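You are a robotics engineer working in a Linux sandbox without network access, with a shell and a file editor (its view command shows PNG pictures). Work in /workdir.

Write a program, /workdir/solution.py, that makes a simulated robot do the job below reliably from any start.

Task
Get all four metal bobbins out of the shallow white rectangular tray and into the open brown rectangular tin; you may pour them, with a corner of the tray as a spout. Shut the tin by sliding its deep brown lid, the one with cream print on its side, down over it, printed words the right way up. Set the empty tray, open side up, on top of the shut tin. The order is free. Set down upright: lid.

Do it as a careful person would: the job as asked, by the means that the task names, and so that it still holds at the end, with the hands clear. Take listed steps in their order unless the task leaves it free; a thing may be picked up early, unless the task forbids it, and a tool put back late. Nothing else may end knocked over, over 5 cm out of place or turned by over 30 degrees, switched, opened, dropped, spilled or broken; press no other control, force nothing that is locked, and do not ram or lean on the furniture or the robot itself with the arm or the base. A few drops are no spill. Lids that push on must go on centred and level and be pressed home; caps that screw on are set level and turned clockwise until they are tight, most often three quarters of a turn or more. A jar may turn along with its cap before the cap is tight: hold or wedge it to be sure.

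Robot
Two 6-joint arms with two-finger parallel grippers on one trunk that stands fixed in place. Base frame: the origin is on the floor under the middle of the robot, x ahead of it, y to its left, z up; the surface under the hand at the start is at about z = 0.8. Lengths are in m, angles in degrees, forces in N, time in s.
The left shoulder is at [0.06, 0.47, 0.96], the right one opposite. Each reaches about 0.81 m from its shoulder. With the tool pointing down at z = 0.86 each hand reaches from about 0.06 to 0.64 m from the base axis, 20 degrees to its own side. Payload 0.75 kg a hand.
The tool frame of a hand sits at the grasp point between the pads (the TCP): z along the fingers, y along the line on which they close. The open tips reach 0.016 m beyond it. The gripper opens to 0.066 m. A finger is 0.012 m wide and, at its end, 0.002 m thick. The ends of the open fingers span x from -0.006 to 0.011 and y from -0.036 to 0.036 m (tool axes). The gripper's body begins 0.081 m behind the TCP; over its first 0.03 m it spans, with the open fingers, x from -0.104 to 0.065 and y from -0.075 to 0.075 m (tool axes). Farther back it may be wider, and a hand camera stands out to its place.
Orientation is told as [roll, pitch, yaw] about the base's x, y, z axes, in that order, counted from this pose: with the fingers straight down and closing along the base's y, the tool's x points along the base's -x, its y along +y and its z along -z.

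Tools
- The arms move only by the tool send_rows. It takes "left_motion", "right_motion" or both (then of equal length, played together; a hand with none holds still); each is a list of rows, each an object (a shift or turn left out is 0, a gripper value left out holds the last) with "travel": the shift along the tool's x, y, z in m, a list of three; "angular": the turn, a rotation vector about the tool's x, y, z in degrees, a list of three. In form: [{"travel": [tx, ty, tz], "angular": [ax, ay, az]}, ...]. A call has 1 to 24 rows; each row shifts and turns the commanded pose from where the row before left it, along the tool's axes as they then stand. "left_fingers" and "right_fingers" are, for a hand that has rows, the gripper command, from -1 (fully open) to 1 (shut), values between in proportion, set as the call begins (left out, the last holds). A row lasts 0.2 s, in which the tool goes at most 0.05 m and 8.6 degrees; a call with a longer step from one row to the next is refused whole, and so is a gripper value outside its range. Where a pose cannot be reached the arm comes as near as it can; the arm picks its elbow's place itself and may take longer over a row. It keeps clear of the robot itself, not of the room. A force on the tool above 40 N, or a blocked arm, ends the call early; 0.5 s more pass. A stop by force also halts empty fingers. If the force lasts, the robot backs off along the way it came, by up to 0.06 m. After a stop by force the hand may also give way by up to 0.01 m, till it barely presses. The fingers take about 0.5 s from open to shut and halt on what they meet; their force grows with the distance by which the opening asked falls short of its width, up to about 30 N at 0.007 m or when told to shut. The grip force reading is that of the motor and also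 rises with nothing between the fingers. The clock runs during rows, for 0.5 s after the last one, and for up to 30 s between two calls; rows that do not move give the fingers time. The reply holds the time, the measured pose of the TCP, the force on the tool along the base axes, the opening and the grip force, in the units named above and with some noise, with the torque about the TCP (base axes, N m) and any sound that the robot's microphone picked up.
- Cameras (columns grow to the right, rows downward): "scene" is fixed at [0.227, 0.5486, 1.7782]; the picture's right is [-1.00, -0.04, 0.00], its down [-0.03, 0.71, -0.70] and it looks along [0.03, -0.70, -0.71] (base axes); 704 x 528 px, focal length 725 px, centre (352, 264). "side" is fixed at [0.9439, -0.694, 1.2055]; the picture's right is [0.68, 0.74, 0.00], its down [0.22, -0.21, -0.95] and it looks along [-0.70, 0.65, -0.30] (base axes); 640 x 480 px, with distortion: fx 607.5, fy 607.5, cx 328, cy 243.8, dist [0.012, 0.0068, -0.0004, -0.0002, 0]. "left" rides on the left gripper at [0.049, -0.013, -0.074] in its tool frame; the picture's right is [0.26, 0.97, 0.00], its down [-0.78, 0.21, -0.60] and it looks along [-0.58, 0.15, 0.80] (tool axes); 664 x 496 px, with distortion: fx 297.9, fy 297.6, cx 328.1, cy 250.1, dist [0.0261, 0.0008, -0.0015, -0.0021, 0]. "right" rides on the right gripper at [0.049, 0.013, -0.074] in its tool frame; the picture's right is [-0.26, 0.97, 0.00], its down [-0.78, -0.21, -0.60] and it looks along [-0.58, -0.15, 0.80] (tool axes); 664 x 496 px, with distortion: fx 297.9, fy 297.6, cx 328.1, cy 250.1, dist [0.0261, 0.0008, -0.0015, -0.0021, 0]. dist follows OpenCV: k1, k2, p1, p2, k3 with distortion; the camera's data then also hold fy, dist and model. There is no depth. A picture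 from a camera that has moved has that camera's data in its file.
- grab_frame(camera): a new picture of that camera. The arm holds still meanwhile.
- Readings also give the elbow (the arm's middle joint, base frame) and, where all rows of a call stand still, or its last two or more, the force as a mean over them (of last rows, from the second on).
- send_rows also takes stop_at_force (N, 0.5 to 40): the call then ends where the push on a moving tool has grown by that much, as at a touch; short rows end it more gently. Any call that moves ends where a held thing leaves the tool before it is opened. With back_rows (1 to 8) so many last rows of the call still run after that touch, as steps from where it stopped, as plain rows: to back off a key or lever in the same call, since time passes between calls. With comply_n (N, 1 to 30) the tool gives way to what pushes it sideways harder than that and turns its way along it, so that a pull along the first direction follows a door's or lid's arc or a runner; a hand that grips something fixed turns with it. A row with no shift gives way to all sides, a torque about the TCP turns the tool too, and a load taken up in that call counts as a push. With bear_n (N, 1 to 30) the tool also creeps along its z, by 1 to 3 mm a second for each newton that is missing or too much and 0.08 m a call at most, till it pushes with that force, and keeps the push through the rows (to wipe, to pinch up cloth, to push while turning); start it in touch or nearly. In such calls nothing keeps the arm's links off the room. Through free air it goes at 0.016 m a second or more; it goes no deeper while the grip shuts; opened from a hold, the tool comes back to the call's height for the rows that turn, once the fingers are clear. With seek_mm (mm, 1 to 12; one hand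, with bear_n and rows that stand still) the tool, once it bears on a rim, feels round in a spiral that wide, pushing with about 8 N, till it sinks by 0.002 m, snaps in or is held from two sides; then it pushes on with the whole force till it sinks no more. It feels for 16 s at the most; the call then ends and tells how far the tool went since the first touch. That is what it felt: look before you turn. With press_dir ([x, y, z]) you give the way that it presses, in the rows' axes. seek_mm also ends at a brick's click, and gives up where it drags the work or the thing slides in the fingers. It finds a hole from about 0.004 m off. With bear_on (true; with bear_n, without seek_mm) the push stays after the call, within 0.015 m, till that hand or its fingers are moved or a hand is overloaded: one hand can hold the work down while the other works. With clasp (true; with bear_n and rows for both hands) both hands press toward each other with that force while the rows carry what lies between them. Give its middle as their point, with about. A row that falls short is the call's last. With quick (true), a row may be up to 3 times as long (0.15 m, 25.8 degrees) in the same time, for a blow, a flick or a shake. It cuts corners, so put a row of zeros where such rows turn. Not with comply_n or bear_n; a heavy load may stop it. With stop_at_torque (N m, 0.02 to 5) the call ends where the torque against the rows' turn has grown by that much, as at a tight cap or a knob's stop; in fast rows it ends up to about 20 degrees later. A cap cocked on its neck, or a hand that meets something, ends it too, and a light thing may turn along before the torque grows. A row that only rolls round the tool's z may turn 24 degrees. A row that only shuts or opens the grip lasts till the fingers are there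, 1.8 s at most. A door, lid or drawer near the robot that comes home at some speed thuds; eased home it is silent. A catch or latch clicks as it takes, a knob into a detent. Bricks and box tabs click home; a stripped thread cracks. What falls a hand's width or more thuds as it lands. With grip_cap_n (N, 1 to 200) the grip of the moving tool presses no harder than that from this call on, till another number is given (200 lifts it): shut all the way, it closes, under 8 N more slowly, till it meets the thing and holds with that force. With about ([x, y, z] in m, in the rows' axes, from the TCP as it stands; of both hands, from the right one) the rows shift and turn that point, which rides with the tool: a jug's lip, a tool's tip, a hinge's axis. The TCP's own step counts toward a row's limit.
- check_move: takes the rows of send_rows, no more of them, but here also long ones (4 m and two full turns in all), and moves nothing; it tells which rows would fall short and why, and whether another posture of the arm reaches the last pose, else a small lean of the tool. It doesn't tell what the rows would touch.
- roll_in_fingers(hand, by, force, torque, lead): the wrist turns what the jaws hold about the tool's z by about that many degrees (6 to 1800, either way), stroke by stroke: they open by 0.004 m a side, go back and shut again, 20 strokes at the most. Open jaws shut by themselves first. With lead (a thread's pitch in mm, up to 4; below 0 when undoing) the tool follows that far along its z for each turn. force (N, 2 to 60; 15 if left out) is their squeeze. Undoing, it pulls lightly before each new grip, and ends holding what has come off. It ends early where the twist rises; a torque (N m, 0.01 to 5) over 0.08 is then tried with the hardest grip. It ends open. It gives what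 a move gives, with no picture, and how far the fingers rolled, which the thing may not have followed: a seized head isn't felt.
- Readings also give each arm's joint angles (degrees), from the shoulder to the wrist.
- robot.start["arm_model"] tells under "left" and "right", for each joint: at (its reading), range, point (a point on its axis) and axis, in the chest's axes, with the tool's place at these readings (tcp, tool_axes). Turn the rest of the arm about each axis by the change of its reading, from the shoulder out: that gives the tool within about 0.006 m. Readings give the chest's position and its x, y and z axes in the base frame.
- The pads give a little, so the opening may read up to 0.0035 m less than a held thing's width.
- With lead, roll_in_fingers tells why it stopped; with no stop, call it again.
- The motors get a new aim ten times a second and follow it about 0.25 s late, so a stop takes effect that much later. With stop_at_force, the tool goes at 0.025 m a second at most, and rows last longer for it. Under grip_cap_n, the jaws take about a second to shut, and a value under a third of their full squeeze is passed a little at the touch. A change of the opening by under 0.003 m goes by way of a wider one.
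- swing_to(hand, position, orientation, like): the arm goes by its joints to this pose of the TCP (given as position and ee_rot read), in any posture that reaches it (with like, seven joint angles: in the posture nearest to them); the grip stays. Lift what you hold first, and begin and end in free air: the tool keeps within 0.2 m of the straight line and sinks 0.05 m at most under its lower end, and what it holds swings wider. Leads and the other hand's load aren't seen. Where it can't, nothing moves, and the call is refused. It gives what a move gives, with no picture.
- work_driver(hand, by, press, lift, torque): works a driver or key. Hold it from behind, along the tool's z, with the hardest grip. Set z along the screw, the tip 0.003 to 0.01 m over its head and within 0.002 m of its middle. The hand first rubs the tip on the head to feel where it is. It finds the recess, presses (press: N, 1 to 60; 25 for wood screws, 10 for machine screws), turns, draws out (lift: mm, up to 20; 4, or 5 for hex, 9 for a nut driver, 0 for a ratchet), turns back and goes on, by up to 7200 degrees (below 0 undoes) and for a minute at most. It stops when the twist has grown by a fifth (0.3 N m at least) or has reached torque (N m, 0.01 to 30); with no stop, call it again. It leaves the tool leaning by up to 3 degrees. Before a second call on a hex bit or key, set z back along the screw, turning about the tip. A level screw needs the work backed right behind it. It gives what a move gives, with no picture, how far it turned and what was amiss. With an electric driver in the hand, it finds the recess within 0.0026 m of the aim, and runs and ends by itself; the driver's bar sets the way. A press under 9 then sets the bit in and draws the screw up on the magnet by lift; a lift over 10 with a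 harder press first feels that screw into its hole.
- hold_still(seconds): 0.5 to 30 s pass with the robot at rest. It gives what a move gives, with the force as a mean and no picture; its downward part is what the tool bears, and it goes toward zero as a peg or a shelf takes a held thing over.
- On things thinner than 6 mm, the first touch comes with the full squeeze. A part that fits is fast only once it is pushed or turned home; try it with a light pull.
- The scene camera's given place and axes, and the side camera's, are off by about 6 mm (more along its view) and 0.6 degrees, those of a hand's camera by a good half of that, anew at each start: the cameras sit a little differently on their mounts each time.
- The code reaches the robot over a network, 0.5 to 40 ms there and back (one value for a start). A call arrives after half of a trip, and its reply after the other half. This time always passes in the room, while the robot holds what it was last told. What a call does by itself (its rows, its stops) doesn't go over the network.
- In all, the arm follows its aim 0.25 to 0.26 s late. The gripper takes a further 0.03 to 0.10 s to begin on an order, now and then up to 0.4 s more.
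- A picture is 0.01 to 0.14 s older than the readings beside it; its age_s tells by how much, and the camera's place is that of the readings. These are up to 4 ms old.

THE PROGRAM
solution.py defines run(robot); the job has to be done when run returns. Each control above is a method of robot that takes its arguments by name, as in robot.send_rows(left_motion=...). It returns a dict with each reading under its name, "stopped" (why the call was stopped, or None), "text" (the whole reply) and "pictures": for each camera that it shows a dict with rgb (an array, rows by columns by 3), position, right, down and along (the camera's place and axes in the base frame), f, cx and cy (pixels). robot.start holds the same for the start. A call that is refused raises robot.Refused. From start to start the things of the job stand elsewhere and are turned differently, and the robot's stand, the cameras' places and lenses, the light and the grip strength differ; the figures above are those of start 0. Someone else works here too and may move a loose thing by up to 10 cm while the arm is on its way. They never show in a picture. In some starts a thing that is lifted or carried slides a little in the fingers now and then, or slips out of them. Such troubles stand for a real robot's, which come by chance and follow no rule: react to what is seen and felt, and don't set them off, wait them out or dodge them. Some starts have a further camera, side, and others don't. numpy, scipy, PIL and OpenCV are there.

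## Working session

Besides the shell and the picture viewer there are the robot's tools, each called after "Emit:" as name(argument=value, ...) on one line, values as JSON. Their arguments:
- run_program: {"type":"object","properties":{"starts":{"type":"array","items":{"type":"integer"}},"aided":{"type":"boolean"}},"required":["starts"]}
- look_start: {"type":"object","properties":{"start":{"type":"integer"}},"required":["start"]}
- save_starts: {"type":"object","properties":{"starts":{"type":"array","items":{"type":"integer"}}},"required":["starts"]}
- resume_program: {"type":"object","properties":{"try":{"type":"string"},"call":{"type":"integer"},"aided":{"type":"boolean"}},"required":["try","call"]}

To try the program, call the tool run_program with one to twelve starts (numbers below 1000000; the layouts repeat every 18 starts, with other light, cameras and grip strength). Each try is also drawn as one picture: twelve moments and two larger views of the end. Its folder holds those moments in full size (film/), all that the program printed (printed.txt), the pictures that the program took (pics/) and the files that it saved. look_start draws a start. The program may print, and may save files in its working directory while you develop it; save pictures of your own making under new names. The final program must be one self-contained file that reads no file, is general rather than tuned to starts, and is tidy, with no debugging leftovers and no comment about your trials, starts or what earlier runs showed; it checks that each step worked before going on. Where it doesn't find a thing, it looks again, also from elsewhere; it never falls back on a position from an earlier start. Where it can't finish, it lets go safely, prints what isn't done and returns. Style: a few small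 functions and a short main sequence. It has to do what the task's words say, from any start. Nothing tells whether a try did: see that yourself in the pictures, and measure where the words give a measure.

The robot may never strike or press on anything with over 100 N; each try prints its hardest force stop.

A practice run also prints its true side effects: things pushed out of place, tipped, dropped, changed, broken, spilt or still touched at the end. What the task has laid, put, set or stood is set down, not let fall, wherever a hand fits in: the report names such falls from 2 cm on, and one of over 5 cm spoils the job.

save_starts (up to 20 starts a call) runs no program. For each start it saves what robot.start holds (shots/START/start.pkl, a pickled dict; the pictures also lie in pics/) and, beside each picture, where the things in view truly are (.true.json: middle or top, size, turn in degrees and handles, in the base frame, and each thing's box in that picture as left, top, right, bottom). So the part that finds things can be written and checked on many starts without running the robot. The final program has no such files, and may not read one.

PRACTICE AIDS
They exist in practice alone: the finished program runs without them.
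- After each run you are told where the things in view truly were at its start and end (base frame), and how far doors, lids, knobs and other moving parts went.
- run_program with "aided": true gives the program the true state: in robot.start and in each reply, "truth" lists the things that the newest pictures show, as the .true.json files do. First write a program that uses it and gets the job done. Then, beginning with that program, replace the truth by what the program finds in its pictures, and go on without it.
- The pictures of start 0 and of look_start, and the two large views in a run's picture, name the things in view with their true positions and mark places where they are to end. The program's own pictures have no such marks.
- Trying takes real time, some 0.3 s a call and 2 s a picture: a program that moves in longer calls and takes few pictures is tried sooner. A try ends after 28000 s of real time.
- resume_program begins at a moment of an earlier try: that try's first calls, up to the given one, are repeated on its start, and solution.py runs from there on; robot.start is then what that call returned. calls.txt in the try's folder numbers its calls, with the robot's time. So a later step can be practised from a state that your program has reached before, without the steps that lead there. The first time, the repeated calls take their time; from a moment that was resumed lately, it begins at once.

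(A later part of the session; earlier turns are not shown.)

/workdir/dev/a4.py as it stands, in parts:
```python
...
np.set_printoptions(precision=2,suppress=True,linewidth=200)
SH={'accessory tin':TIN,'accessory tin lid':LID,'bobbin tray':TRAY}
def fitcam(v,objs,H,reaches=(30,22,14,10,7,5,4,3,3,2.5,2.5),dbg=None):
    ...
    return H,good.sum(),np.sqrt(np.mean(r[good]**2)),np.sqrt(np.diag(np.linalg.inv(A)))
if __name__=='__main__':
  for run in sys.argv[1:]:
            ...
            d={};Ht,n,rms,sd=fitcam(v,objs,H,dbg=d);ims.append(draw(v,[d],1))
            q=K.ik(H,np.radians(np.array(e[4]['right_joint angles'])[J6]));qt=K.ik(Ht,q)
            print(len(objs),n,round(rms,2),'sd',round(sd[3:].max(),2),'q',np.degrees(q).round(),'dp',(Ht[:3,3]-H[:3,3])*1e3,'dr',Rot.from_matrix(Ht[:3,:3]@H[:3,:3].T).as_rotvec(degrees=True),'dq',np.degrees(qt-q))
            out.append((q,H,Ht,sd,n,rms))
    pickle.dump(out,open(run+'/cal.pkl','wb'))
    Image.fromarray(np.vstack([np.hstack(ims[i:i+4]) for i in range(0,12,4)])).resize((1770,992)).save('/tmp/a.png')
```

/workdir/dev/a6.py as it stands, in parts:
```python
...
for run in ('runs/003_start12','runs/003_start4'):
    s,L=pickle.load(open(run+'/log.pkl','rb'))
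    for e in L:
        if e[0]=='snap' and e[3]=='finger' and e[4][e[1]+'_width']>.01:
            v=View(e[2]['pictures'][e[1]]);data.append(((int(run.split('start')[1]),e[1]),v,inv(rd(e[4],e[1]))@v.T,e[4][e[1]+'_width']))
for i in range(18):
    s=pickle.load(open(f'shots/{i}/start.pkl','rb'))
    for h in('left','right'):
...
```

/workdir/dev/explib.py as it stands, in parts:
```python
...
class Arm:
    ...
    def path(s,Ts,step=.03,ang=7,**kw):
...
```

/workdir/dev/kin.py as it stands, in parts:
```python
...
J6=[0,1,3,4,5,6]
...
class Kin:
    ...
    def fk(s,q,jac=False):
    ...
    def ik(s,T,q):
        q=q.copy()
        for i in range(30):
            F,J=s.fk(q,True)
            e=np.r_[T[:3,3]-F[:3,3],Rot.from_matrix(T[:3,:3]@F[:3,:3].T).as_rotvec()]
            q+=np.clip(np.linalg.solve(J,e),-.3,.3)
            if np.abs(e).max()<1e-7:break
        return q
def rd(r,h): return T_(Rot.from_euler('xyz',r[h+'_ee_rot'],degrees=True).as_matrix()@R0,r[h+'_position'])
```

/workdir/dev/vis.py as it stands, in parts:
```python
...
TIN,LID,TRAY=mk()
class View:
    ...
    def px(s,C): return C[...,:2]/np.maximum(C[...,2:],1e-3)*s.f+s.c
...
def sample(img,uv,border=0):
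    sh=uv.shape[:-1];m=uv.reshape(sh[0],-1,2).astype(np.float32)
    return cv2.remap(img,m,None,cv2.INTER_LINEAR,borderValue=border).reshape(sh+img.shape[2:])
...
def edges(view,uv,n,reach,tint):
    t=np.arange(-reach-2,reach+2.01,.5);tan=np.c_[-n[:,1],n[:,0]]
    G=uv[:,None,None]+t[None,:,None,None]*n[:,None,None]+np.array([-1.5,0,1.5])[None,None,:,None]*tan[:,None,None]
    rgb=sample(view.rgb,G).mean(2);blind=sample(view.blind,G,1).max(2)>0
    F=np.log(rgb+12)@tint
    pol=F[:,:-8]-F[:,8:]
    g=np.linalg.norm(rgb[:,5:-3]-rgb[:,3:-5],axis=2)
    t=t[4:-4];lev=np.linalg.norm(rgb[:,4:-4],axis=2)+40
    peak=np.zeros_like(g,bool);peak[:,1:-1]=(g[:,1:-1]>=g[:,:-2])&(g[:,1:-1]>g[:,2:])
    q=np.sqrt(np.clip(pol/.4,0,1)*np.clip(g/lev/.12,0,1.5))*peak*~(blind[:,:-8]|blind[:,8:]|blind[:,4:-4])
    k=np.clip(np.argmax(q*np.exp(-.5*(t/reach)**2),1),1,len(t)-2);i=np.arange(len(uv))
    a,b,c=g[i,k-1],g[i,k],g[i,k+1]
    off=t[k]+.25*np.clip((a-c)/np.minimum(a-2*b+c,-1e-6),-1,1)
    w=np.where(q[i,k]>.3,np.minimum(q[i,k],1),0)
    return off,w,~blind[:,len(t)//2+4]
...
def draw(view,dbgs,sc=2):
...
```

View /tmp/a.png

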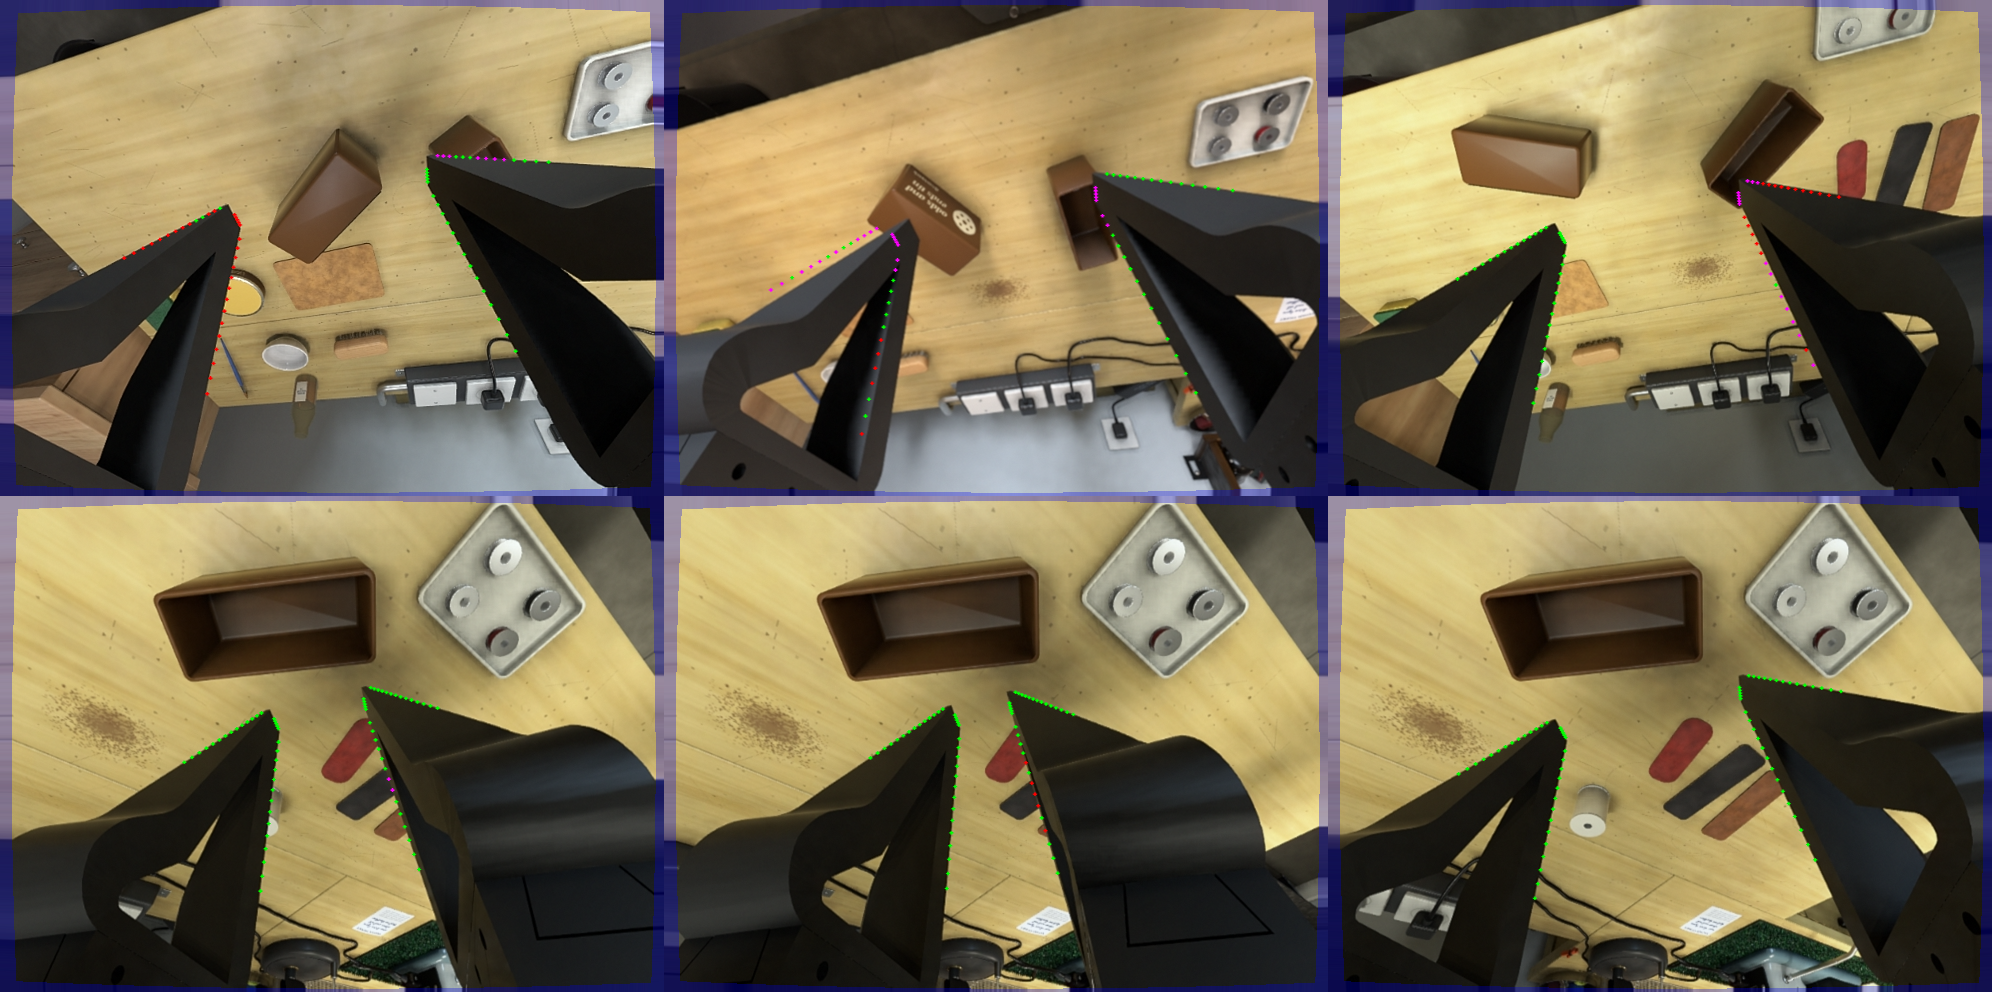

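```bash
cd /workdir; mkdir -p src; cat > src/a_geom.py <<'E'
import itertools
from types import SimpleNamespace

import cv2
import numpy as np
from scipy.spatial.transform import Rotation as Rot

TABLE = 0.8


# ---------------------------------------------------------------- poses

def pose(p=(0, 0, 0), turn=(0, 0, 0)):
    """4x4 pose from a place and a rotation vector in degrees."""
    T = np.eye(4)
    T[:3, :3] = cv2.Rodrigues(np.radians(np.array(turn, float)))[0]
    T[:3, 3] = p
    return T


def inv(T):
    U = np.eye(4)
    U[:3, :3] = T[:3, :3].T
    U[:3, 3] = -T[:3, :3].T @ T[:3, 3]
    return U


def apply(T, points):
    return np.asarray(points) @ T[:3, :3].T + T[:3, 3]


def twist(T):
    """Place and rotation vector (degrees) of a pose, as six numbers."""
    return np.r_[T[:3, 3], Rot.from_matrix(T[:3, :3]).as_rotvec(degrees=True)]


def shifted(T, by):
    return pose(by) @ T


def heading(T):
    return np.degrees(np.arctan2(T[1, 0], T[0, 0]))


def wrap(angle, period=360):
    return (angle + period / 2) % period - period / 2


def ring(length, width, radius, z, n=4):
    """Corner points of a rounded rectangle, counterclockwise."""
    out = []
    for k, (sx, sy) in enumerate([(1, 1), (-1, 1), (-1, -1), (1, -1)]):
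        a = np.linspace(0, np.pi / 2, n) + k * np.pi / 2
        out.append(np.c_[sx * (length / 2 - radius) + radius * np.cos(a),
                         sy * (width / 2 - radius) + radius * np.sin(a), np.full(n, z)])
    return np.vstack(out)
E
cat > dev/v2.py <<'E'
import sys;sys.path.insert(0,'/workdir/src')
from a_geom import *
from vis import View,sample,edges,draw
BROWN=np.array((2,-2.6,.2),np.float32);WHITE=np.array((-1,0,1.3),np.float32);DARK=np.array([-.35,-.35,-.1],np.float32)
class Box:
    def __init__(s,name,size,radius,tint,foot_radius=None,top=None):
        s.name,s.size,s.radius,s.tint=name,np.array(size),radius,tint
        s.foot_radius=foot_radius or radius; s.top=top or size[2]
        l,w,h=size;P=[];D=[];N=[];K=[]
        for nx,ny in((1,0),(0,1),(-1,0),(0,-1)):
            half=abs(ny)*l/2+abs(nx)*w/2;t=np.linspace(-half+radius+.001,half-radius-.001,int(half/.002))[:,None]
            d=np.array([-ny,nx,0.]);c=np.array([nx*l/2,ny*w/2,0])
            for z,sg,k in((s.top,-1,0),(0,1,1)):
                P.append(c+t*d+[0,0,z]);D.append(np.tile(d*sg,(len(t),1)));N.append(np.tile([nx,ny,0],(len(t),1)));K.append(np.full(len(t),k))
        s.P,s.D,s.N,s.K=np.vstack(P),np.vstack(D),np.vstack(N),np.concatenate(K)
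        s.pts=np.vstack([ring(l,w,radius,0),ring(l,w,radius,h)])
    def contour(s,eye):
        v=eye-s.P;c=np.sum(v*s.N,1)/np.linalg.norm(v,axis=1)
        top=(s.K==0)&((c<-.0)|((c>.04)&(c<GR0)));foot=(s.K==1)&(c>GR1)
        P=[s.P[top],s.P[foot]];D=[-s.D[top],s.D[foot]]
        l,w,h=s.size;r=s.foot_radius
        if h>.03:
          for sx,sy in itertools.product((1,-1),repeat=2):
            c=np.array([sx*(l/2-r),sy*(w/2-r),h/2]);v=eye-c;u=v/np.linalg.norm(v);a,b=sx*u[0],sy*u[1]
            if a*b<0 and max(a,b)>GR1:
                n=np.array([-v[1],v[0],0])/np.hypot(*v[:2]);sg=np.sign(n[0]*sx+n[1]*sy)
                z=np.linspace(.004,h-.006,16)[:,None]
                P.append(c*[1,1,0]+sg*r*n+z*[0,0,1]);D.append(np.tile([0,0,sg],(16,1)))
        return np.vstack(P),np.vstack(D)
GR0,GR1=.15,.33
TIN=Box('tin',(.118,.05,.075),.005,BROWN,top=.0745);LID=Box('lid',(.126,.058,.074),.005,BROWN,.0005,top=.073);TRAY=Box('tray',(.11,.075,.012),.007,WHITE,top=.0115)
def normals(view,M,P,D):
    uv=view.px(apply(M,P));d=view.px(apply(M,P+D*1e-4))-uv;d/=np.linalg.norm(d,axis=1)[:,None]+1e-12
    return uv,np.c_[-d[:,1],d[:,0]]
FING=np.array([[15.6,17.6,-20],[8.3,1.7,16.4],[6,.1,15.2],[-1.2,0,15.1],[-21.3,5.6,-40]])*1e-3
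class Fingers:
    tint=DARK
    def __init__(s,w):
        P=[];D=[]
        for sg in(-1,1):
            Q=(FING+[0,w/2,0])*[1,sg,1]
            for a,b,n in((0,1,14),(2,3,6),(3,4,14)):
                P.append(Q[a]+(Q[b]-Q[a])*np.linspace(.12,.88,n)[:,None]);D.append(np.tile((Q[b]-Q[a])*sg/np.linalg.norm(Q[b]-Q[a]),(n,1)))
        s.P,s.D=np.vstack(P),np.vstack(D)
    def contour(s,eye): return s.P,s.D
def jac(view,M,P,n):
    C=apply(M,P);g=np.c_[n*view.f,-np.sum(n*view.f*C[:,:2],1)/C[:,2]]/C[:,2:]@M[:3,:3]
    return np.c_[g,np.radians(np.cross(P,g))]
def grad(view,tint,s):
    F=cv2.GaussianBlur(view.log@tint,(0,0),s);return np.dstack([cv2.Sobel(F,-1,1,0),cv2.Sobel(F,-1,0,1)])*(s*2.5/8)
def mountfit(view,M0,w):
    F=Fingers(w);G=grad(view,DARK,2.5);W=inv(M0);uv,n=normals(view,W,F.P,F.D)
    g=np.stack(np.meshgrid(np.arange(-.009,.0091,.0006),np.arange(-.009,.0091,.0006),np.arange(-.015,.0151,.0015)),-1).reshape(-1,1,3)
    U=view.px(apply(W,F.P)-g);sc=np.clip(-np.sum(sample(G,U)*n,2),0,.4).mean(1)
    M=M0@pose(g[np.argmax(sc),0]);sig=np.array([.005]*3+[.25]*3)
    for reach in(4,3,2.5,2.5):
        W=inv(M);uv,n=normals(view,W,F.P,F.D);off,wt,_=edges(view,uv,n,reach,DARK)
        J=-jac(view,np.eye(4),apply(W,F.P),n);e0=twist(inv(M0)@M);x=np.zeros(6)
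        for k in range(5):
            r=off-J@x;Wt=wt/(1+(r/(.6*(3 if k<2 else 1)))**2)**2/.6**2
            x=np.linalg.solve(J.T@(Wt[:,None]*J)+np.diag(sig**-2),J.T@(Wt*off)-e0/sig**2)
        M=M@pose(x[:3],x[3:])
    return M,((wt>0)&(abs(r)<.7)).mean()
def maskfingers(view,M,w):
    for sg in(-1,1):
        for Q in([[.0095,.003,.0175],[.007,-.001,.0165],[-.002,-.001,.0165],[-.002,.003,.0165],[.0165,.019,-.02],[.019,.001,-.02],[-.032,.007,-.066],[-.03,.03,-.05],[.026,.03,-.04],[.026,.005,-.06]],
                 [[x,y,z] for x,z in((.018,-.022),(.026,-.031),(.031,-.042),(.03,-.055),(0,-.05)) for y in(.003,.027)]):
            C=apply(inv(M),(np.array(Q)+[0,w/2,0])*[1,sg,1]);C[:,2]=np.maximum(C[:,2],.005)
            cv2.fillConvexPoly(view.blind,cv2.convexHull(view.px(C).astype(np.int32)),1)
E
cat > dev/a7.py <<'E'
import pickle,sys;sys.path.insert(0,'dev')
from kin import Kin,rd,J6
from v2 import *
from PIL import Image
np.set_printoptions(precision=2,suppress=True,linewidth=200)
SH={'accessory tin':TIN,'accessory tin lid':LID,'bobbin tray':TRAY}
def fitcam(v,objs,H,M0,reaches=(30,22,14,10,7,5,4,3,3,2.5,2.5),dbg=None,sig=np.array([.02]*3+[5]*3)):
    H0=H.copy()
    for reach in reaches:
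        v.T=H@M0;Js=[];O=[];Ws=[];D=[];rec=[]
        for S,T in objs:
            M=inv(v.T)@T
            if apply(M,S.pts)[:,2].min()<.03: continue
            P,Dn=S.contour(inv(M)[:3,3]);uv,n=normals(v,M,P,Dn);off,w,seen=edges(v,uv,n,reach,S.tint)
            Js.append(-jac(v,inv(M0),apply(inv(H)@T,P),n));O.append(off);Ws.append(w);D.append(uv);rec.append((S.name,T,P,n,uv+off[:,None]*n,w,Dn))
        J=np.vstack(Js);off=np.concatenate(O);w=np.concatenate(Ws)
        x=np.zeros(6);e0=twist(inv(H0)@H);s=max(reach/4,.6)
        for k in range(6):
            r=off-J@x;W=w/(1+(r/(s*(3 if k<2 else 1)))**2)**2/(2*s)**2
            A=J.T@(W[:,None]*J)+np.diag(sig**-2.)
            x=np.linalg.solve(A,J.T@(W*off)-e0/sig**2)
        H=H@pose(x[:3],x[3:])
    good=(w>0)&(abs(r)<1)
    if dbg is not None: dbg.update(uv=np.vstack(D),w=w,good=good,rec=rec)
    return H,good.sum(),np.sqrt(np.mean(r[good]**2)),np.sqrt(np.diag(np.linalg.inv(A)))
if __name__=='__main__':
  for i in range(0):
    s=pickle.load(open(f'shots/{i}/start.pkl','rb'))
    for h in('left','right'):
        v=View(s['pictures'][h]);M0=inv(rd(s,h))@v.T;M,q=mountfit(v,M0,s[h+'_width']);print(i,h,twist(inv(M0)@M)*[1e3,1e3,1e3,1,1,1],round(q,2))
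  for run in sys.argv[1:]:
    s,L=pickle.load(open(run+'/log.pkl','rb'));K=Kin(s,'right');out=[];ims=[];Ms=[]
    for e in L:
        if e[0]=='snap' and e[3]=='cal':
            v=View(e[2]['pictures']['right']);H=rd(e[4],'right');M0=inv(H)@v.T;M,q=mountfit(v,M0,e[4]['right_width'])
            if q>.9: Ms.append(twist(inv(M0)@M))
    Ms=np.array(Ms);dm=np.median(Ms,0);print('mount',len(Ms),dm*[1e3,1e3,1e3,1,1,1],Ms.std(0)*[1e3,1e3,1e3,1,1,1])
    for e in L:
        if e[0]=='snap' and e[3]=='cal':
            v=View(e[2]['pictures']['right']);H=rd(e[4],'right');M=inv(H)@v.T@pose(dm[:3],dm[3:]);maskfingers(v,M,e[4]['right_width'])
            objs=[(SH[t['name']],pose((*t['centre'][:2],.8),(0,0,t['yaw']))) for t in e[2]['truth'] if t['name'] in SH]
            d={};Ht,n,rms,sd=fitcam(v,objs,H,M,dbg=d);ims.append(draw(v,[d],1))
            q=K.ik(H,np.radians(np.array(e[4]['right_joint angles'])[J6]));qt=K.ik(Ht,q)
            print(n,round(rms,2),'sd',round(sd[3:].max(),2),'q',np.degrees(q).round(),'dp',(Ht[:3,3]-H[:3,3])*1e3,'dr',Rot.from_matrix(Ht[:3,:3]@H[:3,:3].T).as_rotvec(degrees=True))
            out.append((q,H,Ht,M,v.f,v.c,d['rec']))
    pickle.dump(out,open(run+'/cal.pkl','wb'))
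    Image.fromarray(np.vstack([np.hstack(ims[i:i+4]) for i in range(0,12,4)])).resize((1770,992)).save('/tmp/a.png')
E
python3 dev/a7.py runs/003_start4 runs/003_start12
```

```text
mount 15 [ 0.12  2.28  0.32 -0.13 -0.13 -0.35] [0.14 0.22 0.17 0.02 0.02 0.03]
93 0.19 sd 0.35 q [46. 25. 71. -2. 84. 17.] dp [ 1.71 -1.12 -3.34] dr [-2.37 -1.72  0.69]
106 0.31 sd 0.35 q [46. 25. 71. -2. 84. 16.] dp [ 7.12 -4.6  -1.55] dr [-1.44  0.71  0.95]
103 0.21 sd 0.57 q [ 42.  33.  60.   2.  93. -22.] dp [ 2.29 -0.88 -1.53] dr [-2.23 -0.56  0.77]
144 0.22 sd 0.39 q [ 50.  33.  55. -12. 100. -49.] dp [ 2.32 -0.32 -0.95] dr [-2.13 -1.    0.57]
125 0.27 sd 0.57 q [47. 27. 60. -1. 97. 24.] dp [-3.11  1.43 -5.63] dr [-2.87 -3.19  0.45]
130 0.28 sd 0.4 q [ 55.  29.  58. -10.  96.  59.] dp [ 5.3   1.12 -2.12] dr [-2.58 -0.65  0.21]
108 0.46 sd 0.41 q [ 55.  31.  53. -10.  99.  59.] dp [ 1.5  -3.84  7.79] dr [-0.12 -0.88  1.11]
72 0.16 sd 0.66 q [39. 24. 75. 10. 80. 45.] dp [ 0.18  0.44 -4.1 ] dr [-2.65 -1.17  0.95]
162 0.27 sd 0.5 q [ 50.  17.  67. -10.  96. -36.] dp [ 1.97  0.34 -0.46] dr [-2.39 -1.08  0.46]
81 0.28 sd 0.7 q [  51.   20.   73.  -16.   83. -105.] dp [ 2.04 -2.58 -1.74] dr [-1.5  -1.09  0.51]
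151 0.29 sd 0.65 q [ 49.  23.  61.  -7.  99. -14.] dp [10.28 -4.62 -1.26] dr [-1.3   0.95  0.56]
124 0.2 sd 0.67 q [ 51.  23.  61.  -7. 100. -12.] dp [-2.4   6.81 -2.08] dr [-3.55 -2.39  0.21]
121 0.31 sd 0.4 q [ 57.  33.  64. -24.  91. -51.] dp [0.85 2.2  0.19] dr [-2.31 -1.76  0.61]
83 0.42 sd 0.35 q [ 58.  18.  89. -26.  71. -75.] dp [ 0.18  0.75 -1.11] dr [-3.17 -3.11  1.77]
87 0.17 sd 0.98 q [  49.    9.   92.  -15.   65. -111.] dp [ 2.98 -0.56 -1.63] dr [-2.08 -0.73  0.91]
170 0.19 sd 0.35 q [ 31.  13.  75.   8.  88. -78.] dp [ 0.79 -0.99 -5.14] dr [-1.78 -0.35  0.55]
170 0.22 sd 0.35 q [ 31.  13.  74.   8.  89. -78.] dp [ 0.63 -0.87 -5.03] dr [-1.77 -0.38  0.53]
67 0.32 sd 0.31 q [ 54.  32.  64. -20.  89. -96.] dp [3.   0.97 0.84] dr [-2.91 -1.31  1.26]
76 0.24 sd 0.52 q [  50.   20.   81.  -12.   67. -175.] dp [ 2.2   3.16 -4.76] dr [-3.85 -0.5   1.41]
83 0.26 sd 0.56 q [  50.   20.   81.  -13.   67. -175.] dp [ 1.75  3.15 -6.37] dr [-3.76 -0.06  1.05]
66 0.42 sd 0.49 q [  47.   -0.  122.  -17.   23. -174.] dp [-0.48  3.05 -0.2 ] dr [-4.   -2.09  2.15]
105 0.45 sd 0.38 q [  47.    0.  115.  -16.   27. -175.] dp [-0.92  3.56 -2.12] dr [-3.7  -1.96  1.92]
53 0.22 sd 0.59 q [  50.    7.  117.  -31.   25. -158.] dp [-0.36  3.67 -3.59] dr [-3.41 -0.89  1.62]
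145 0.11 sd 0.3 q [  39.   19.   65.    0.   83. -166.] dp [ 1.12 -0.12 -3.02] dr [-2.31 -0.75  0.5 ]
96 0.29 sd 0.68 q [ 52.  14.  89. -13.  69.   0.] dp [ 5.59 -3.29  0.7 ] dr [-1.56  0.23  1.45]
85 0.09 sd 0.55 q [ 49.  22.  78.  -8.  69. 144.] dp [ 1.6  -0.23 -2.65] dr [-2.53 -1.47  0.93]
90 0.32 sd 0.85 q [ 51.  24.  73.  -9.  71. 145.] dp [ 4.29 -2.82 12.07] dr [ 1.31 -0.61  0.88]
73 0.34 sd 0.33 q [ 50.  21.  84.  -7.  62. 175.] dp [ 1.75  0.68 -3.76] dr [-3.36 -1.19  1.8 ]
mount 7 [ 2.78 -3.08 -6.22  0.12 -0.1  -0.26] [0.1  0.14 0.15 0.04 0.02 0.04]
102 0.39 sd 0.45 q [47.  8. 96. -3. 76. 18.] dp [-6.96  0.98  2.33] dr [-0.29 -0.95  0.82]
103 0.36 sd 0.46 q [47.  8. 97. -3. 76. 18.] dp [-6.33  0.95  2.01] dr [-0.22 -0.83  0.86]
81 0.17 sd 1.22 q [ 45.  25.  65.   2. 106.  15.] dp [ 2.86 -3.75 -2.84] dr [1.35 1.79 1.4 ]
77 0.18 sd 0.68 q [ 47.  31.  65.  -3. 103.  16.] dp [ 1.22  3.98 -3.02] dr [-0.27  0.8   0.69]
179 0.32 sd 0.26 q [ 60.  -5.  98. -11.  84.  31.] dp [-6.81  5.54 -3.57] dr [-0.88 -0.44  0.84]
68 0.23 sd 0.59 q [43. 22. 73.  5. 95. 62.] dp [ 1.63  2.02 -1.37] dr [0.46 0.73 1.32]
104 0.3 sd 0.57 q [ 42.  24.  67.   5. 100.  61.] dp [ 2.15  0.08 -1.9 ] dr [0.67 0.61 1.08]
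171 0.35 sd 0.35 q [ 51.  13.  87. -10.  88. -43.] dp [-0.49 -1.1   1.65] dr [0.3  1.15 1.22]
132 0.31 sd 0.45 q [  43.   -9.  108.   -6.   66. -126.] dp [-0.02  0.29  0.55] dr [0.32 0.62 1.2 ]
163 0.32 sd 0.42 q [ 33.   0.  92.   6.  88. -66.] dp [-1.06  0.64 -0.52] dr [1.13 0.21 1.24]
118 0.26 sd 0.53 q [ 42.  11.  77.   2. 100. -19.] dp [-4.81 -7.42  4.36] dr [ 1.69 -0.13  1.26]
91 0.28 sd 0.62 q [ 43.  15.  74.   2.  99. -18.] dp [0.56 1.35 1.52] dr [0.26 0.91 0.77]
137 0.35 sd 0.32 q [47. 11. 88. -0. 86. 33.] dp [-2.57  1.83 -1.88] dr [ 0.25 -0.03  1.06]
57 0.41 sd 1.09 q [ 51.  14.  90. -12.  81. -91.] dp [ -9.41  -9.8  -22.36] dr [ 5.32 -6.83 -2.57]
199 0.34 sd 0.34 q [ 34.  -2.  93.   3.  85. -98.] dp [-0.73  2.04  1.78] dr [0.29 0.28 1.36]
69 0.34 sd 2.63 q [52.  8. 88. -5. 82. 99.] dp [ 2.15 -3.24 -4.23] dr [1.25 0.45 1.03]
62 0.32 sd 2.58 q [50.  8. 89. -5. 80. 97.] dp [ 3.66 -3.3  -3.94] dr [1.48 0.98 0.99]
159 0.22 sd 0.26 q [ 41.  -7. 104.   5.  76.   7.] dp [0.99 1.92 0.64] dr [0.3  0.7  1.29]
192 0.35 sd 0.36 q [55.  3. 83. -4. 94. 46.] dp [0.16 0.16 0.33] dr [0.65 1.16 1.17]
145 0.27 sd 0.38 q [ 36.  15.  71.  11. 103.  15.] dp [ 0.99 -4.49 -1.77] dr [1.96 0.82 1.2 ]
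81 0.33 sd 0.81 q [53. 15. 80. -7. 94. 11.] dp [ 6.13 -5.11  1.63] dr [1.92 3.18 1.35]
77 0.23 sd 0.66 q [50. 15. 81. -8. 92.  8.] dp [-3.25  1.48  2.28] dr [-0.03  0.63  1.04]
99 0.35 sd 0.67 q [50. 14. 82. -5. 93.  4.] dp [  0.92 -10.6    0.92] dr [3.14 1.66 2.12]
147 0.24 sd 0.55 q [ 53.  14.  80. -14.  95. -68.] dp [-3.89 -2.57  2.25] dr [0.44 0.39 1.09]
115 0.27 sd 1.04 q [  54.   14.   76.  -16.   96. -100.] dp [ 2.17  9.52 -0.46] dr [-1.36  1.81  1.76]
107 0.43 sd 1.42 q [  59.   13.   77.  -22.   96. -102.] dp [ -9.21 -10.8    2.73] dr [ 2.23 -1.44  1.25]
110 0.33 sd 1.35 q [  61.   12.   76.  -22.   98. -102.] dp [-10.08 -14.61   3.5 ] dr [ 2.92 -1.3   1.43]
108 0.29 sd 0.74 q [ 45.   1. 104.  -6.  69. -99.] dp [2.96 9.85 3.81] dr [-2.35  1.56  1.94]
```

View /tmp/a.png

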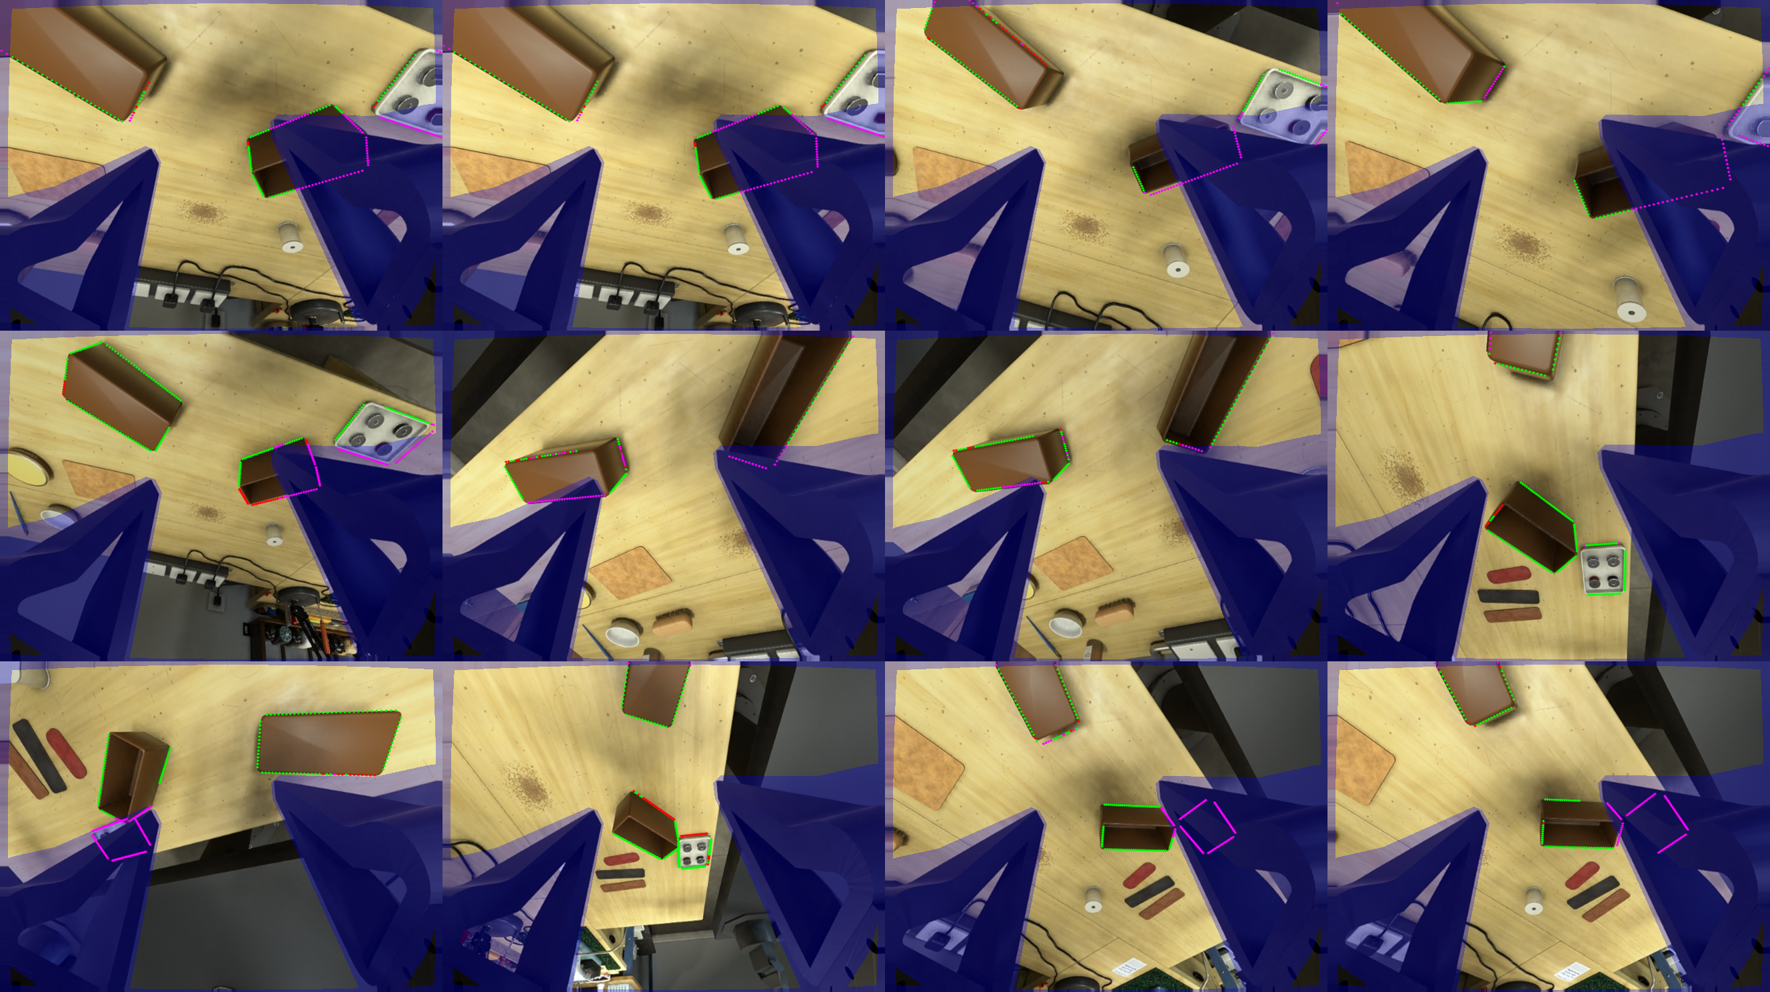

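```bash
cd /workdir; python3 - <<'E'
s=open('dev/v2.py').read()
s=s.replace("GR0,GR1=.15,.33","GR0,GR1=.33,.36").replace("top=(s.K==0)&((c<-.0)|((c>.04)&(c<GR0)));foot=(s.K==1)&(c>GR1)","top=(s.K==0)&(c<(GR0 if s.size[2]>.03 else .02));foot=(s.K==1)&(c>(GR1 if s.size[2]>.03 else .02))")
s=s.replace("[[x,y,z] for x,z in((.018,-.022),(.026,-.031),(.031,-.042),(.03,-.055),(0,-.05)) for y in(.003,.027)]","[[x,y,z] for x,z in((.018,-.026),(.024,-.034),(.028,-.043),(.03,-.055),(0,-.05)) for y in(.003,.022)]").replace("[.026,.03,-.04],[.026,.005,-.06]]","[.017,.03,-.04],[.02,.005,-.06]]")
open('dev/v2.py','w').write(s)
s=open('dev/vis.py').read()
s=s.replace("k=np.clip(np.argmax(q*np.exp(-.5*(t/reach)**2),1)","k=np.clip(np.argmax(q*np.sqrt(g)*np.exp(-.5*(t/reach)**2),1)")
open('dev/vis.py','w').write(s)
E
cat > dev/a8.py <<'E'
import pickle,sys;sys.path.insert(0,'dev')
from a7 import *
def run(run,dm,sag):
    s,L=pickle.load(open(run+'/log.pkl','rb'));K=Kin(s,'right');V=[];keys=[]
    dm=np.array(dm)*[1e-3,1e-3,1e-3,1,1,1]
    for e in L:
        if e[0]=='snap' and e[3]=='cal':
            v=View(e[2]['pictures']['right']);H=rd(e[4],'right');M=inv(H)@v.T@pose(dm[:3],dm[3:]);maskfingers(v,M,e[4]['right_width'])
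            q=K.ik(H,np.radians(np.array(e[4]['right_joint angles'])[J6]));F,J=K.fk(q,True)
            o=[(t['name'],*t['centre'][:2],t['yaw']) for t in e[2]['truth'] if t['name'] in SH]
            for k in o:
                if k not in keys: keys.append(k)
            Jw=np.cross(J[3:].T,F[:3,2]*-.13)+J[:3].T
            V.append((v,H,M,q,J,o,-Jw[:,2]))
    N=12+3*len(keys)
    def hand(x,d):
        v,H,M,q,J,o,lev=d;t=J@np.radians(x[:6]+x[6:12]*lev/.3)
        T=H.copy();T[:3,3]+=t[:3];T[:3,:3]=Rot.from_rotvec(t[3:]).as_matrix()@T[:3,:3];return T
    def obj(x,k): y=x[12+3*keys.index(k):];return pose((k[1]+y[0],k[2]+y[1],.8),(0,0,k[3]+y[2]))
    sig=np.r_[[2]*6,[sag]*6,[.0004,.0004,.4]*len(keys)];x=np.zeros(N)
    for reach in(30,24,18,14,10,8,6,5,4,4,4):
        Js=[];O=[];Ws=[]
        for d in V:
            v=d[0];Jv=[];Ov=[];Wv=[]
            for k in d[5]:
                S=SH[k[0]];f=lambda x:inv(hand(x,d)@d[2])@obj(x,k);M=f(x)
                if apply(M,S.pts)[:,2].min()<.03: continue
                P,Dn=S.contour(inv(M)[:3,3]);uv,n=normals(v,M,P,Dn);off,w,seen=edges(v,uv,n,reach,S.tint)
                C=np.stack([twist(inv(M)@f(x+e))/e.sum() for e in np.diag(sig*1e-3)],1)
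                Js.append(jac(v,M,P,n)@C);O.append(off);Ws.append(w)
        J=np.vstack(Js);off=np.concatenate(O);w=np.concatenate(Ws);dx=x*0;sc=max(reach/4,.6)
        for k in range(6):
            r=off-J@dx;W=w/(1+(r/(sc*(3 if k<2 else 1)))**2)**2/(3*sc)**2
            dx=np.linalg.solve(J.T@(W[:,None]*J)+np.diag(sig**-2.),J.T@(W*off)-x/sig**2)
        x=x+dx
    print(run,'offs',x[:6],'sag',x[6:12],'obj',x[12:].reshape(-1,3)*[1e3,1e3,1],'median px',np.median(abs(r[w>0])))
    if sag>.1:
      ims=[]
      for d in V:
        H=hand(x,d);dbg={};Ht,n,rms,sd=fitcam(d[0],[(SH[k[0]],obj(x,k)) for k in d[5]],H,d[2],(8,6,4,3,2.5),dbg,np.array([.002]*3+[.5]*3))
        print(n,round(rms,2),np.degrees(d[3]).round(),(Ht[:3,3]-H[:3,3])*1e3,Rot.from_matrix(Ht[:3,:3]@H[:3,:3].T).as_rotvec(degrees=True),'dq',np.degrees(K.ik(Ht,d[3])-K.ik(H,d[3])))
        ims.append(draw(d[0],[dbg],1))
      Image.fromarray(np.vstack([np.hstack(ims[i:i+3]) for i in range(0,6,3)])).save('/tmp/a.png')
for sag in(.001,1.5):
    run('runs/003_start4',[0.12,2.28,0.32,-0.13,-0.13,-0.35],sag);run('runs/003_start12',[2.78,-3.08,-6.22,0.12,-0.1,-0.26],sag)
E
time OMP_NUM_THREADS=1 python3 dev/a8.py
```

```text
runs/003_start4 offs [ 0.26  0.34 -0.11 -1.85  0.38 -0.69] sag [ 0. -0.  0. -0.  0.  0.] obj [[ 0.27 -0.7   0.13]
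 [-0.29 -0.54  0.41]
 [-0.58  0.4   0.01]] median px 0.5386490438944428
runs/003_start12 offs [-0.44 -0.23  0.32  1.03 -0.25 -1.74] sag [ 0.  0. -0. -0. -0. -0.] obj [[ 0.01 -0.16 -0.23]
 [ 0.11 -0.07 -0.33]
 [-0.12  0.29 -0.03]] median px 0.4857849141267216
runs/003_start4 offs [ 0.31  1.2   0.11 -1.88  0.44 -0.67] sag [ 0.   -0.48 -0.36 -1.32  0.74  0.  ] obj [[ 0.3  -0.7   0.18]
 [-0.06 -0.32  0.4 ]
 [-0.43  0.66 -0.  ]] median px 0.4381228050226307
107 0.25 [46. 25. 71. -2. 84. 17.] [-0.45  0.4  -0.05] [-0.12 -0.22  0.  ] dq [ 0.17 -0.05  0.1  -0.25 -0.1   0.21]
105 0.25 [46. 25. 71. -2. 84. 16.] [ 1.18 -1.36 -0.74] [-0.34 -0.4  -0.07] dq [ 0.   -0.03  0.22 -0.53 -0.21  0.15]
103 0.3 [ 42.  33.  60.   2.  93. -22.] [-0.25  1.54  0.09] [-0.34 -0.02 -0.17] dq [ 0.24  0.4  -0.69 -0.21  0.5   0.42]
162 0.28 [ 50.  33.  55. -12. 100. -49.] [-0.22  0.72 -0.32] [-0.15  0.03 -0.12] dq [ 0.09  0.26 -0.35 -0.05  0.27  0.15]
147 0.28 [47. 27. 60. -1. 97. 24.] [-0.52  2.13 -1.93] [-0.83 -0.2   0.02] dq [ 0.5   0.69 -0.71 -0.68  0.52  0.42]
119 0.3 [ 55.  29.  58. -10.  96.  59.] [ 0.53  0.46 -0.34] [-0.16  0.09 -0.14] dq [-0.01  0.35 -0.52 -0.02  0.36  0.04]
110 0.3 [ 55.  31.  53. -10.  99.  59.] [0.5  0.59 0.1 ] [-0.14  0.11 -0.1 ] dq [-0.01  0.42 -0.72 -0.01  0.49 -0.02]
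90 0.14 [39. 24. 75. 10. 80. 45.] [-0.18  1.12 -0.48] [-0.27  0.05 -0.15] dq [ 0.19  0.27 -0.35 -0.19  0.24  0.41]
184 0.25 [ 50.  17.  67. -10.  96. -36.] [-0.78  0.99 -0.14] [-0.2  -0.1  -0.06] dq [ 0.25  0.14 -0.15 -0.2   0.16  0.26]
85 0.34 [  51.   20.   73.  -16.   83. -105.] [-0.73  0.07 -0.9 ] [ 0.18  0.06 -0.39] dq [ 0.02 -0.06  0.24  0.12 -0.15  0.47]
149 0.32 [ 49.  23.  61.  -7.  99. -14.] [ 0.1   0.05 -0.32] [ 0.02 -0.04  0.02] dq [ 0.   -0.02  0.09 -0.01 -0.11 -0.01]
166 0.3 [ 51.  23.  61.  -7. 100. -12.] [ 0.02  0.09 -0.14] [-0.04 -0.09  0.04] dq [ 0.05 -0.01  0.05 -0.09 -0.06  0.  ]
133 0.24 [ 57.  33.  64. -24.  91. -51.] [-0.05  0.13 -0.07] [-0.08  0.05 -0.05] dq [ 0.01  0.11 -0.17  0.    0.17 -0.01]
97 0.27 [ 58.  18.  89. -26.  71. -75.] [-0.59 -0.13 -0.38] [-0.13 -0.25  0.06] dq [ 0.17 -0.06  0.25 -0.33 -0.1   0.28]
89 0.2 [  49.    9.   92.  -15.   65. -111.] [-0.56  1.06 -0.7 ] [-0.    0.07 -0.29] dq [ 0.17  0.19 -0.14 -0.04  0.13  0.46]
181 0.24 [ 31.  13.  75.   8.  88. -78.] [-0.19  0.74 -1.03] [ 0.24  0.16 -0.21] dq [-0.03  0.03  0.18  0.28 -0.21  0.16]
189 0.22 [ 31.  13.  74.   8.  89. -78.] [-0.4   0.59 -1.05] [ 0.29  0.07 -0.17] dq [-0.03 -0.1   0.37  0.27 -0.37  0.11]
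87 0.31 [ 54.  32.  64. -20.  89. -96.] [0.05 0.59 0.19] [-0.33  0.03 -0.02] dq [ 0.09  0.34 -0.56 -0.15  0.52 -0.07]
79 0.2 [  50.   20.   81.  -12.   67. -175.] [-0.01  1.1  -0.32] [-0.45 -0.01 -0.12] dq [ 0.22  0.42 -0.59 -0.33  0.59  0.28]
75 0.28 [  50.   20.   81.  -13.   67. -175.] [-0.37  1.95 -1.17] [-0.94  0.05  0.06] dq [ 0.42  0.77 -0.98 -0.56  1.05  0.22]
65 0.29 [  47.   -0.  122.  -17.   23. -174.] [ 0.21  0.77 -0.67] [-0.52  0.01  0.11] dq [ 0.2   0.3  -0.36 -0.48  0.51  0.26]
148 0.35 [  47.    0.  115.  -16.   27. -175.] [-0.48  0.8   0.08] [-0.2  -0.16  0.08] dq [ 0.24  0.06 -0.08 -0.58  0.14  0.47]
80 0.26 [  50.    7.  117.  -31.   25. -158.] [-0.32  0.47  0.16] [-0.37  0.    0.11] dq [ 0.17  0.09 -0.24  0.01  0.47 -0.19]
145 0.33 [  39.   19.   65.    0.   83. -166.] [-0.41  1.21 -0.4 ] [-0.09  0.19 -0.29] dq [ 0.16  0.27 -0.36 -0.04  0.31  0.44]
95 0.25 [ 52.  14.  89. -13.  69.   0.] [ 0.26 -0.55  0.02] [0.04 0.09 0.1 ] dq [-0.12 -0.06  0.06  0.13 -0.04 -0.25]
91 0.2 [ 49.  22.  78.  -8.  69. 144.] [ 0.26  1.13 -0.65] [-0.47  0.11 -0.24] dq [ 0.18  0.54 -0.75 -0.27  0.71  0.34]
101 0.15 [ 51.  24.  73.  -9.  71. 145.] [ 0.24  0.83 -1.31] [-0.49  0.13 -0.22] dq [ 0.14  0.56 -0.68 -0.25  0.64  0.29]
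87 0.24 [ 50.  21.  84.  -7.  62. 175.] [ 0.29  0.86 -0.7 ] [-0.52  0.34 -0.06] dq [ 0.08  0.58 -0.85 -0.05  0.9   0.01]
runs/003_start12 offs [-0.44 -0.07  1.1   1.04 -0.23 -1.75] sag [ 0.   -0.1  -0.83 -0.54 -0.13  0.  ] obj [[ 0.02 -0.15 -0.28]
 [ 0.19 -0.04 -0.35]
 [-0.12  0.32 -0.  ]] median px 0.4275029426232111
103 0.33 [47.  8. 96. -3. 76. 18.] [-0.21  0.91 -1.81] [-0.37 -0.43  0.02] dq [ 0.4   0.17  0.14 -0.58 -0.31  0.54]
101 0.32 [47.  8. 97. -3. 76. 18.] [-0.26  1.   -1.84] [-0.35 -0.42  0.04] dq [ 0.41  0.17  0.15 -0.57 -0.33  0.53]
89 0.23 [ 45.  25.  65.   2. 106.  15.] [-0.64 -0.82 -2.26] [-0.21 -0.06  0.19] dq [ 0.08 -0.15  0.69 -0.23 -0.43 -0.13]
73 0.32 [ 47.  31.  65.  -3. 103.  16.] [ 0.93  1.08 -4.08] [-0.2  -0.54  0.07] dq [ 0.21  0.26  0.3  -0.46 -0.78  0.23]
198 0.29 [ 60.  -5.  98. -11.  84.  31.] [-0.2  -2.06  0.16] [0.34 0.11 0.28] dq [-0.32 -0.54  0.54  0.3  -0.34 -0.57]
74 0.4 [43. 22. 73.  5. 95. 62.] [ 1.48 -0.51 -0.77] [-0.17 -0.24  0.15] dq [-0.04  0.14 -0.09 -0.31 -0.09 -0.17]
108 0.37 [ 42.  24.  67.   5. 100.  61.] [ 1.69 -0.99 -1.36] [-0.21 -0.31  0.03] dq [-0.08  0.07  0.11 -0.38 -0.27 -0.13]
189 0.31 [ 51.  13.  87. -10.  88. -43.] [-0.05 -0.34  1.94] [-0.25  0.12 -0.12] dq [-0.    0.08 -0.45 -0.05  0.66  0.02]
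131 0.2 [  43.   -9.  108.   -6.   66. -126.] [ 0.14 -0.06  0.58] [-0.08 -0.01  0.06] dq [ 0.    0.02 -0.14 -0.05  0.16 -0.07]
140 0.42 [ 33.   0.  92.   6.  88. -66.] [ 0.4   0.15 -0.33] [0.01 0.05 0.07] dq [-0.03  0.11 -0.07  0.03  0.   -0.1 ]
93 0.4 [ 42.  11.  77.   2. 100. -19.] [0.56 0.03 0.42] [-0.02  0.14 -0.04] dq [-0.09  0.18 -0.31  0.07  0.26 -0.03]
65 0.26 [ 43.  15.  74.   2.  99. -18.] [-0.41 -0.92  0.99] [ 0.02  0.05 -0.15] dq [-0.09 -0.18  0.07  0.06  0.13  0.07]
142 0.29 [47. 11. 88. -0. 86. 33.] [-0.75  0.85 -1.52] [-0.4  -0.45 -0.04] dq [ 0.45  0.05  0.21 -0.56 -0.29  0.57]
96 0.39 [ 51.  14.  90. -12.  81. -91.] [ 0.27 -2.07  2.7 ] [-0.19 -0.   -0.22] dq [-0.16 -0.26 -0.13 -0.11  0.54 -0.01]
120 0.34 [ 34.  -2.  93.   3.  85. -98.] [ 0.4  -0.29 -1.12] [ 0.23  0.22 -0.  ] dq [-0.25  0.08  0.13  0.33 -0.14 -0.27]
70 0.19 [52.  8. 88. -5. 82. 99.] [ 1.51 -0.63 -3.2 ] [ 0.26 -0.26  0.1 ] dq [-0.21 -0.1   0.76 -0.04 -1.04 -0.22]
64 0.19 [50.  8. 89. -5. 80. 97.] [ 1.68 -0.34 -3.3 ] [ 0.24 -0.27  0.11] dq [-0.19  0.01  0.64 -0.05 -1.02 -0.23]
201 0.4 [ 41.  -7. 104.   5.  76.   7.] [ 0.59 -0.49 -0.02] [0.   0.24 0.04] dq [-0.23  0.14 -0.15  0.19  0.22 -0.27]
181 0.36 [55.  3. 83. -4. 94. 46.] [ 0.67 -0.82  0.56] [ 0.2   0.18 -0.06] dq [-0.29 -0.08 -0.01  0.26  0.03 -0.22]
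176 0.45 [ 36.  15.  71.  11. 103.  15.] [ 0.   -1.25 -0.08] [ 0.14 -0.06  0.05] dq [-0.17 -0.25  0.37  0.04 -0.2  -0.27]
104 0.25 [53. 15. 80. -7. 94. 11.] [-0.65  0.12  1.19] [-0.11  0.03 -0.18] dq [ 0.09  0.   -0.22 -0.01  0.35  0.23]
93 0.38 [50. 15. 81. -8. 92.  8.] [-1.31 -0.05  0.31] [-0.13 -0.2  -0.02] dq [ 0.23 -0.2   0.24 -0.2  -0.04  0.28]
98 0.28 [50. 14. 82. -5. 93.  4.] [-0.53  0.24  1.31] [-0.1   0.1  -0.14] dq [ 0.06  0.05 -0.31  0.04  0.41  0.17]
137 0.29 [ 53.  14.  80. -14.  95. -68.] [-0.83 -1.74  2.72] [-0.11 -0.21 -0.21] dq [ 0.04 -0.41  0.09 -0.2   0.33  0.19]
114 0.21 [  54.   14.   76.  -16.   96. -100.] [-0.24  0.04 -0.1 ] [-0.07 -0.07 -0.01] dq [ 0.07 -0.01  0.05 -0.09 -0.    0.09]
96 0.28 [  59.   13.   77.  -22.   96. -102.] [-0.02  0.12  0.3 ] [0.01 0.   0.02] dq [ 0.01  0.01 -0.07  0.    0.05 -0.03]
90 0.17 [  61.   12.   76.  -22.   98. -102.] [0.05 0.03 0.41] [-0.01  0.02 -0.03] dq [-0.01  0.04 -0.13  0.01  0.12 -0.02]
127 0.36 [ 45.   1. 104.  -6.  69. -99.] [-0.15  0.64  0.42] [-0.22 -0.13  0.08] dq [ 0.22  0.08 -0.17 -0.28  0.17  0.2 ]
real	1m5.476s
user	1m5.408s
sys	0m1.419s
```

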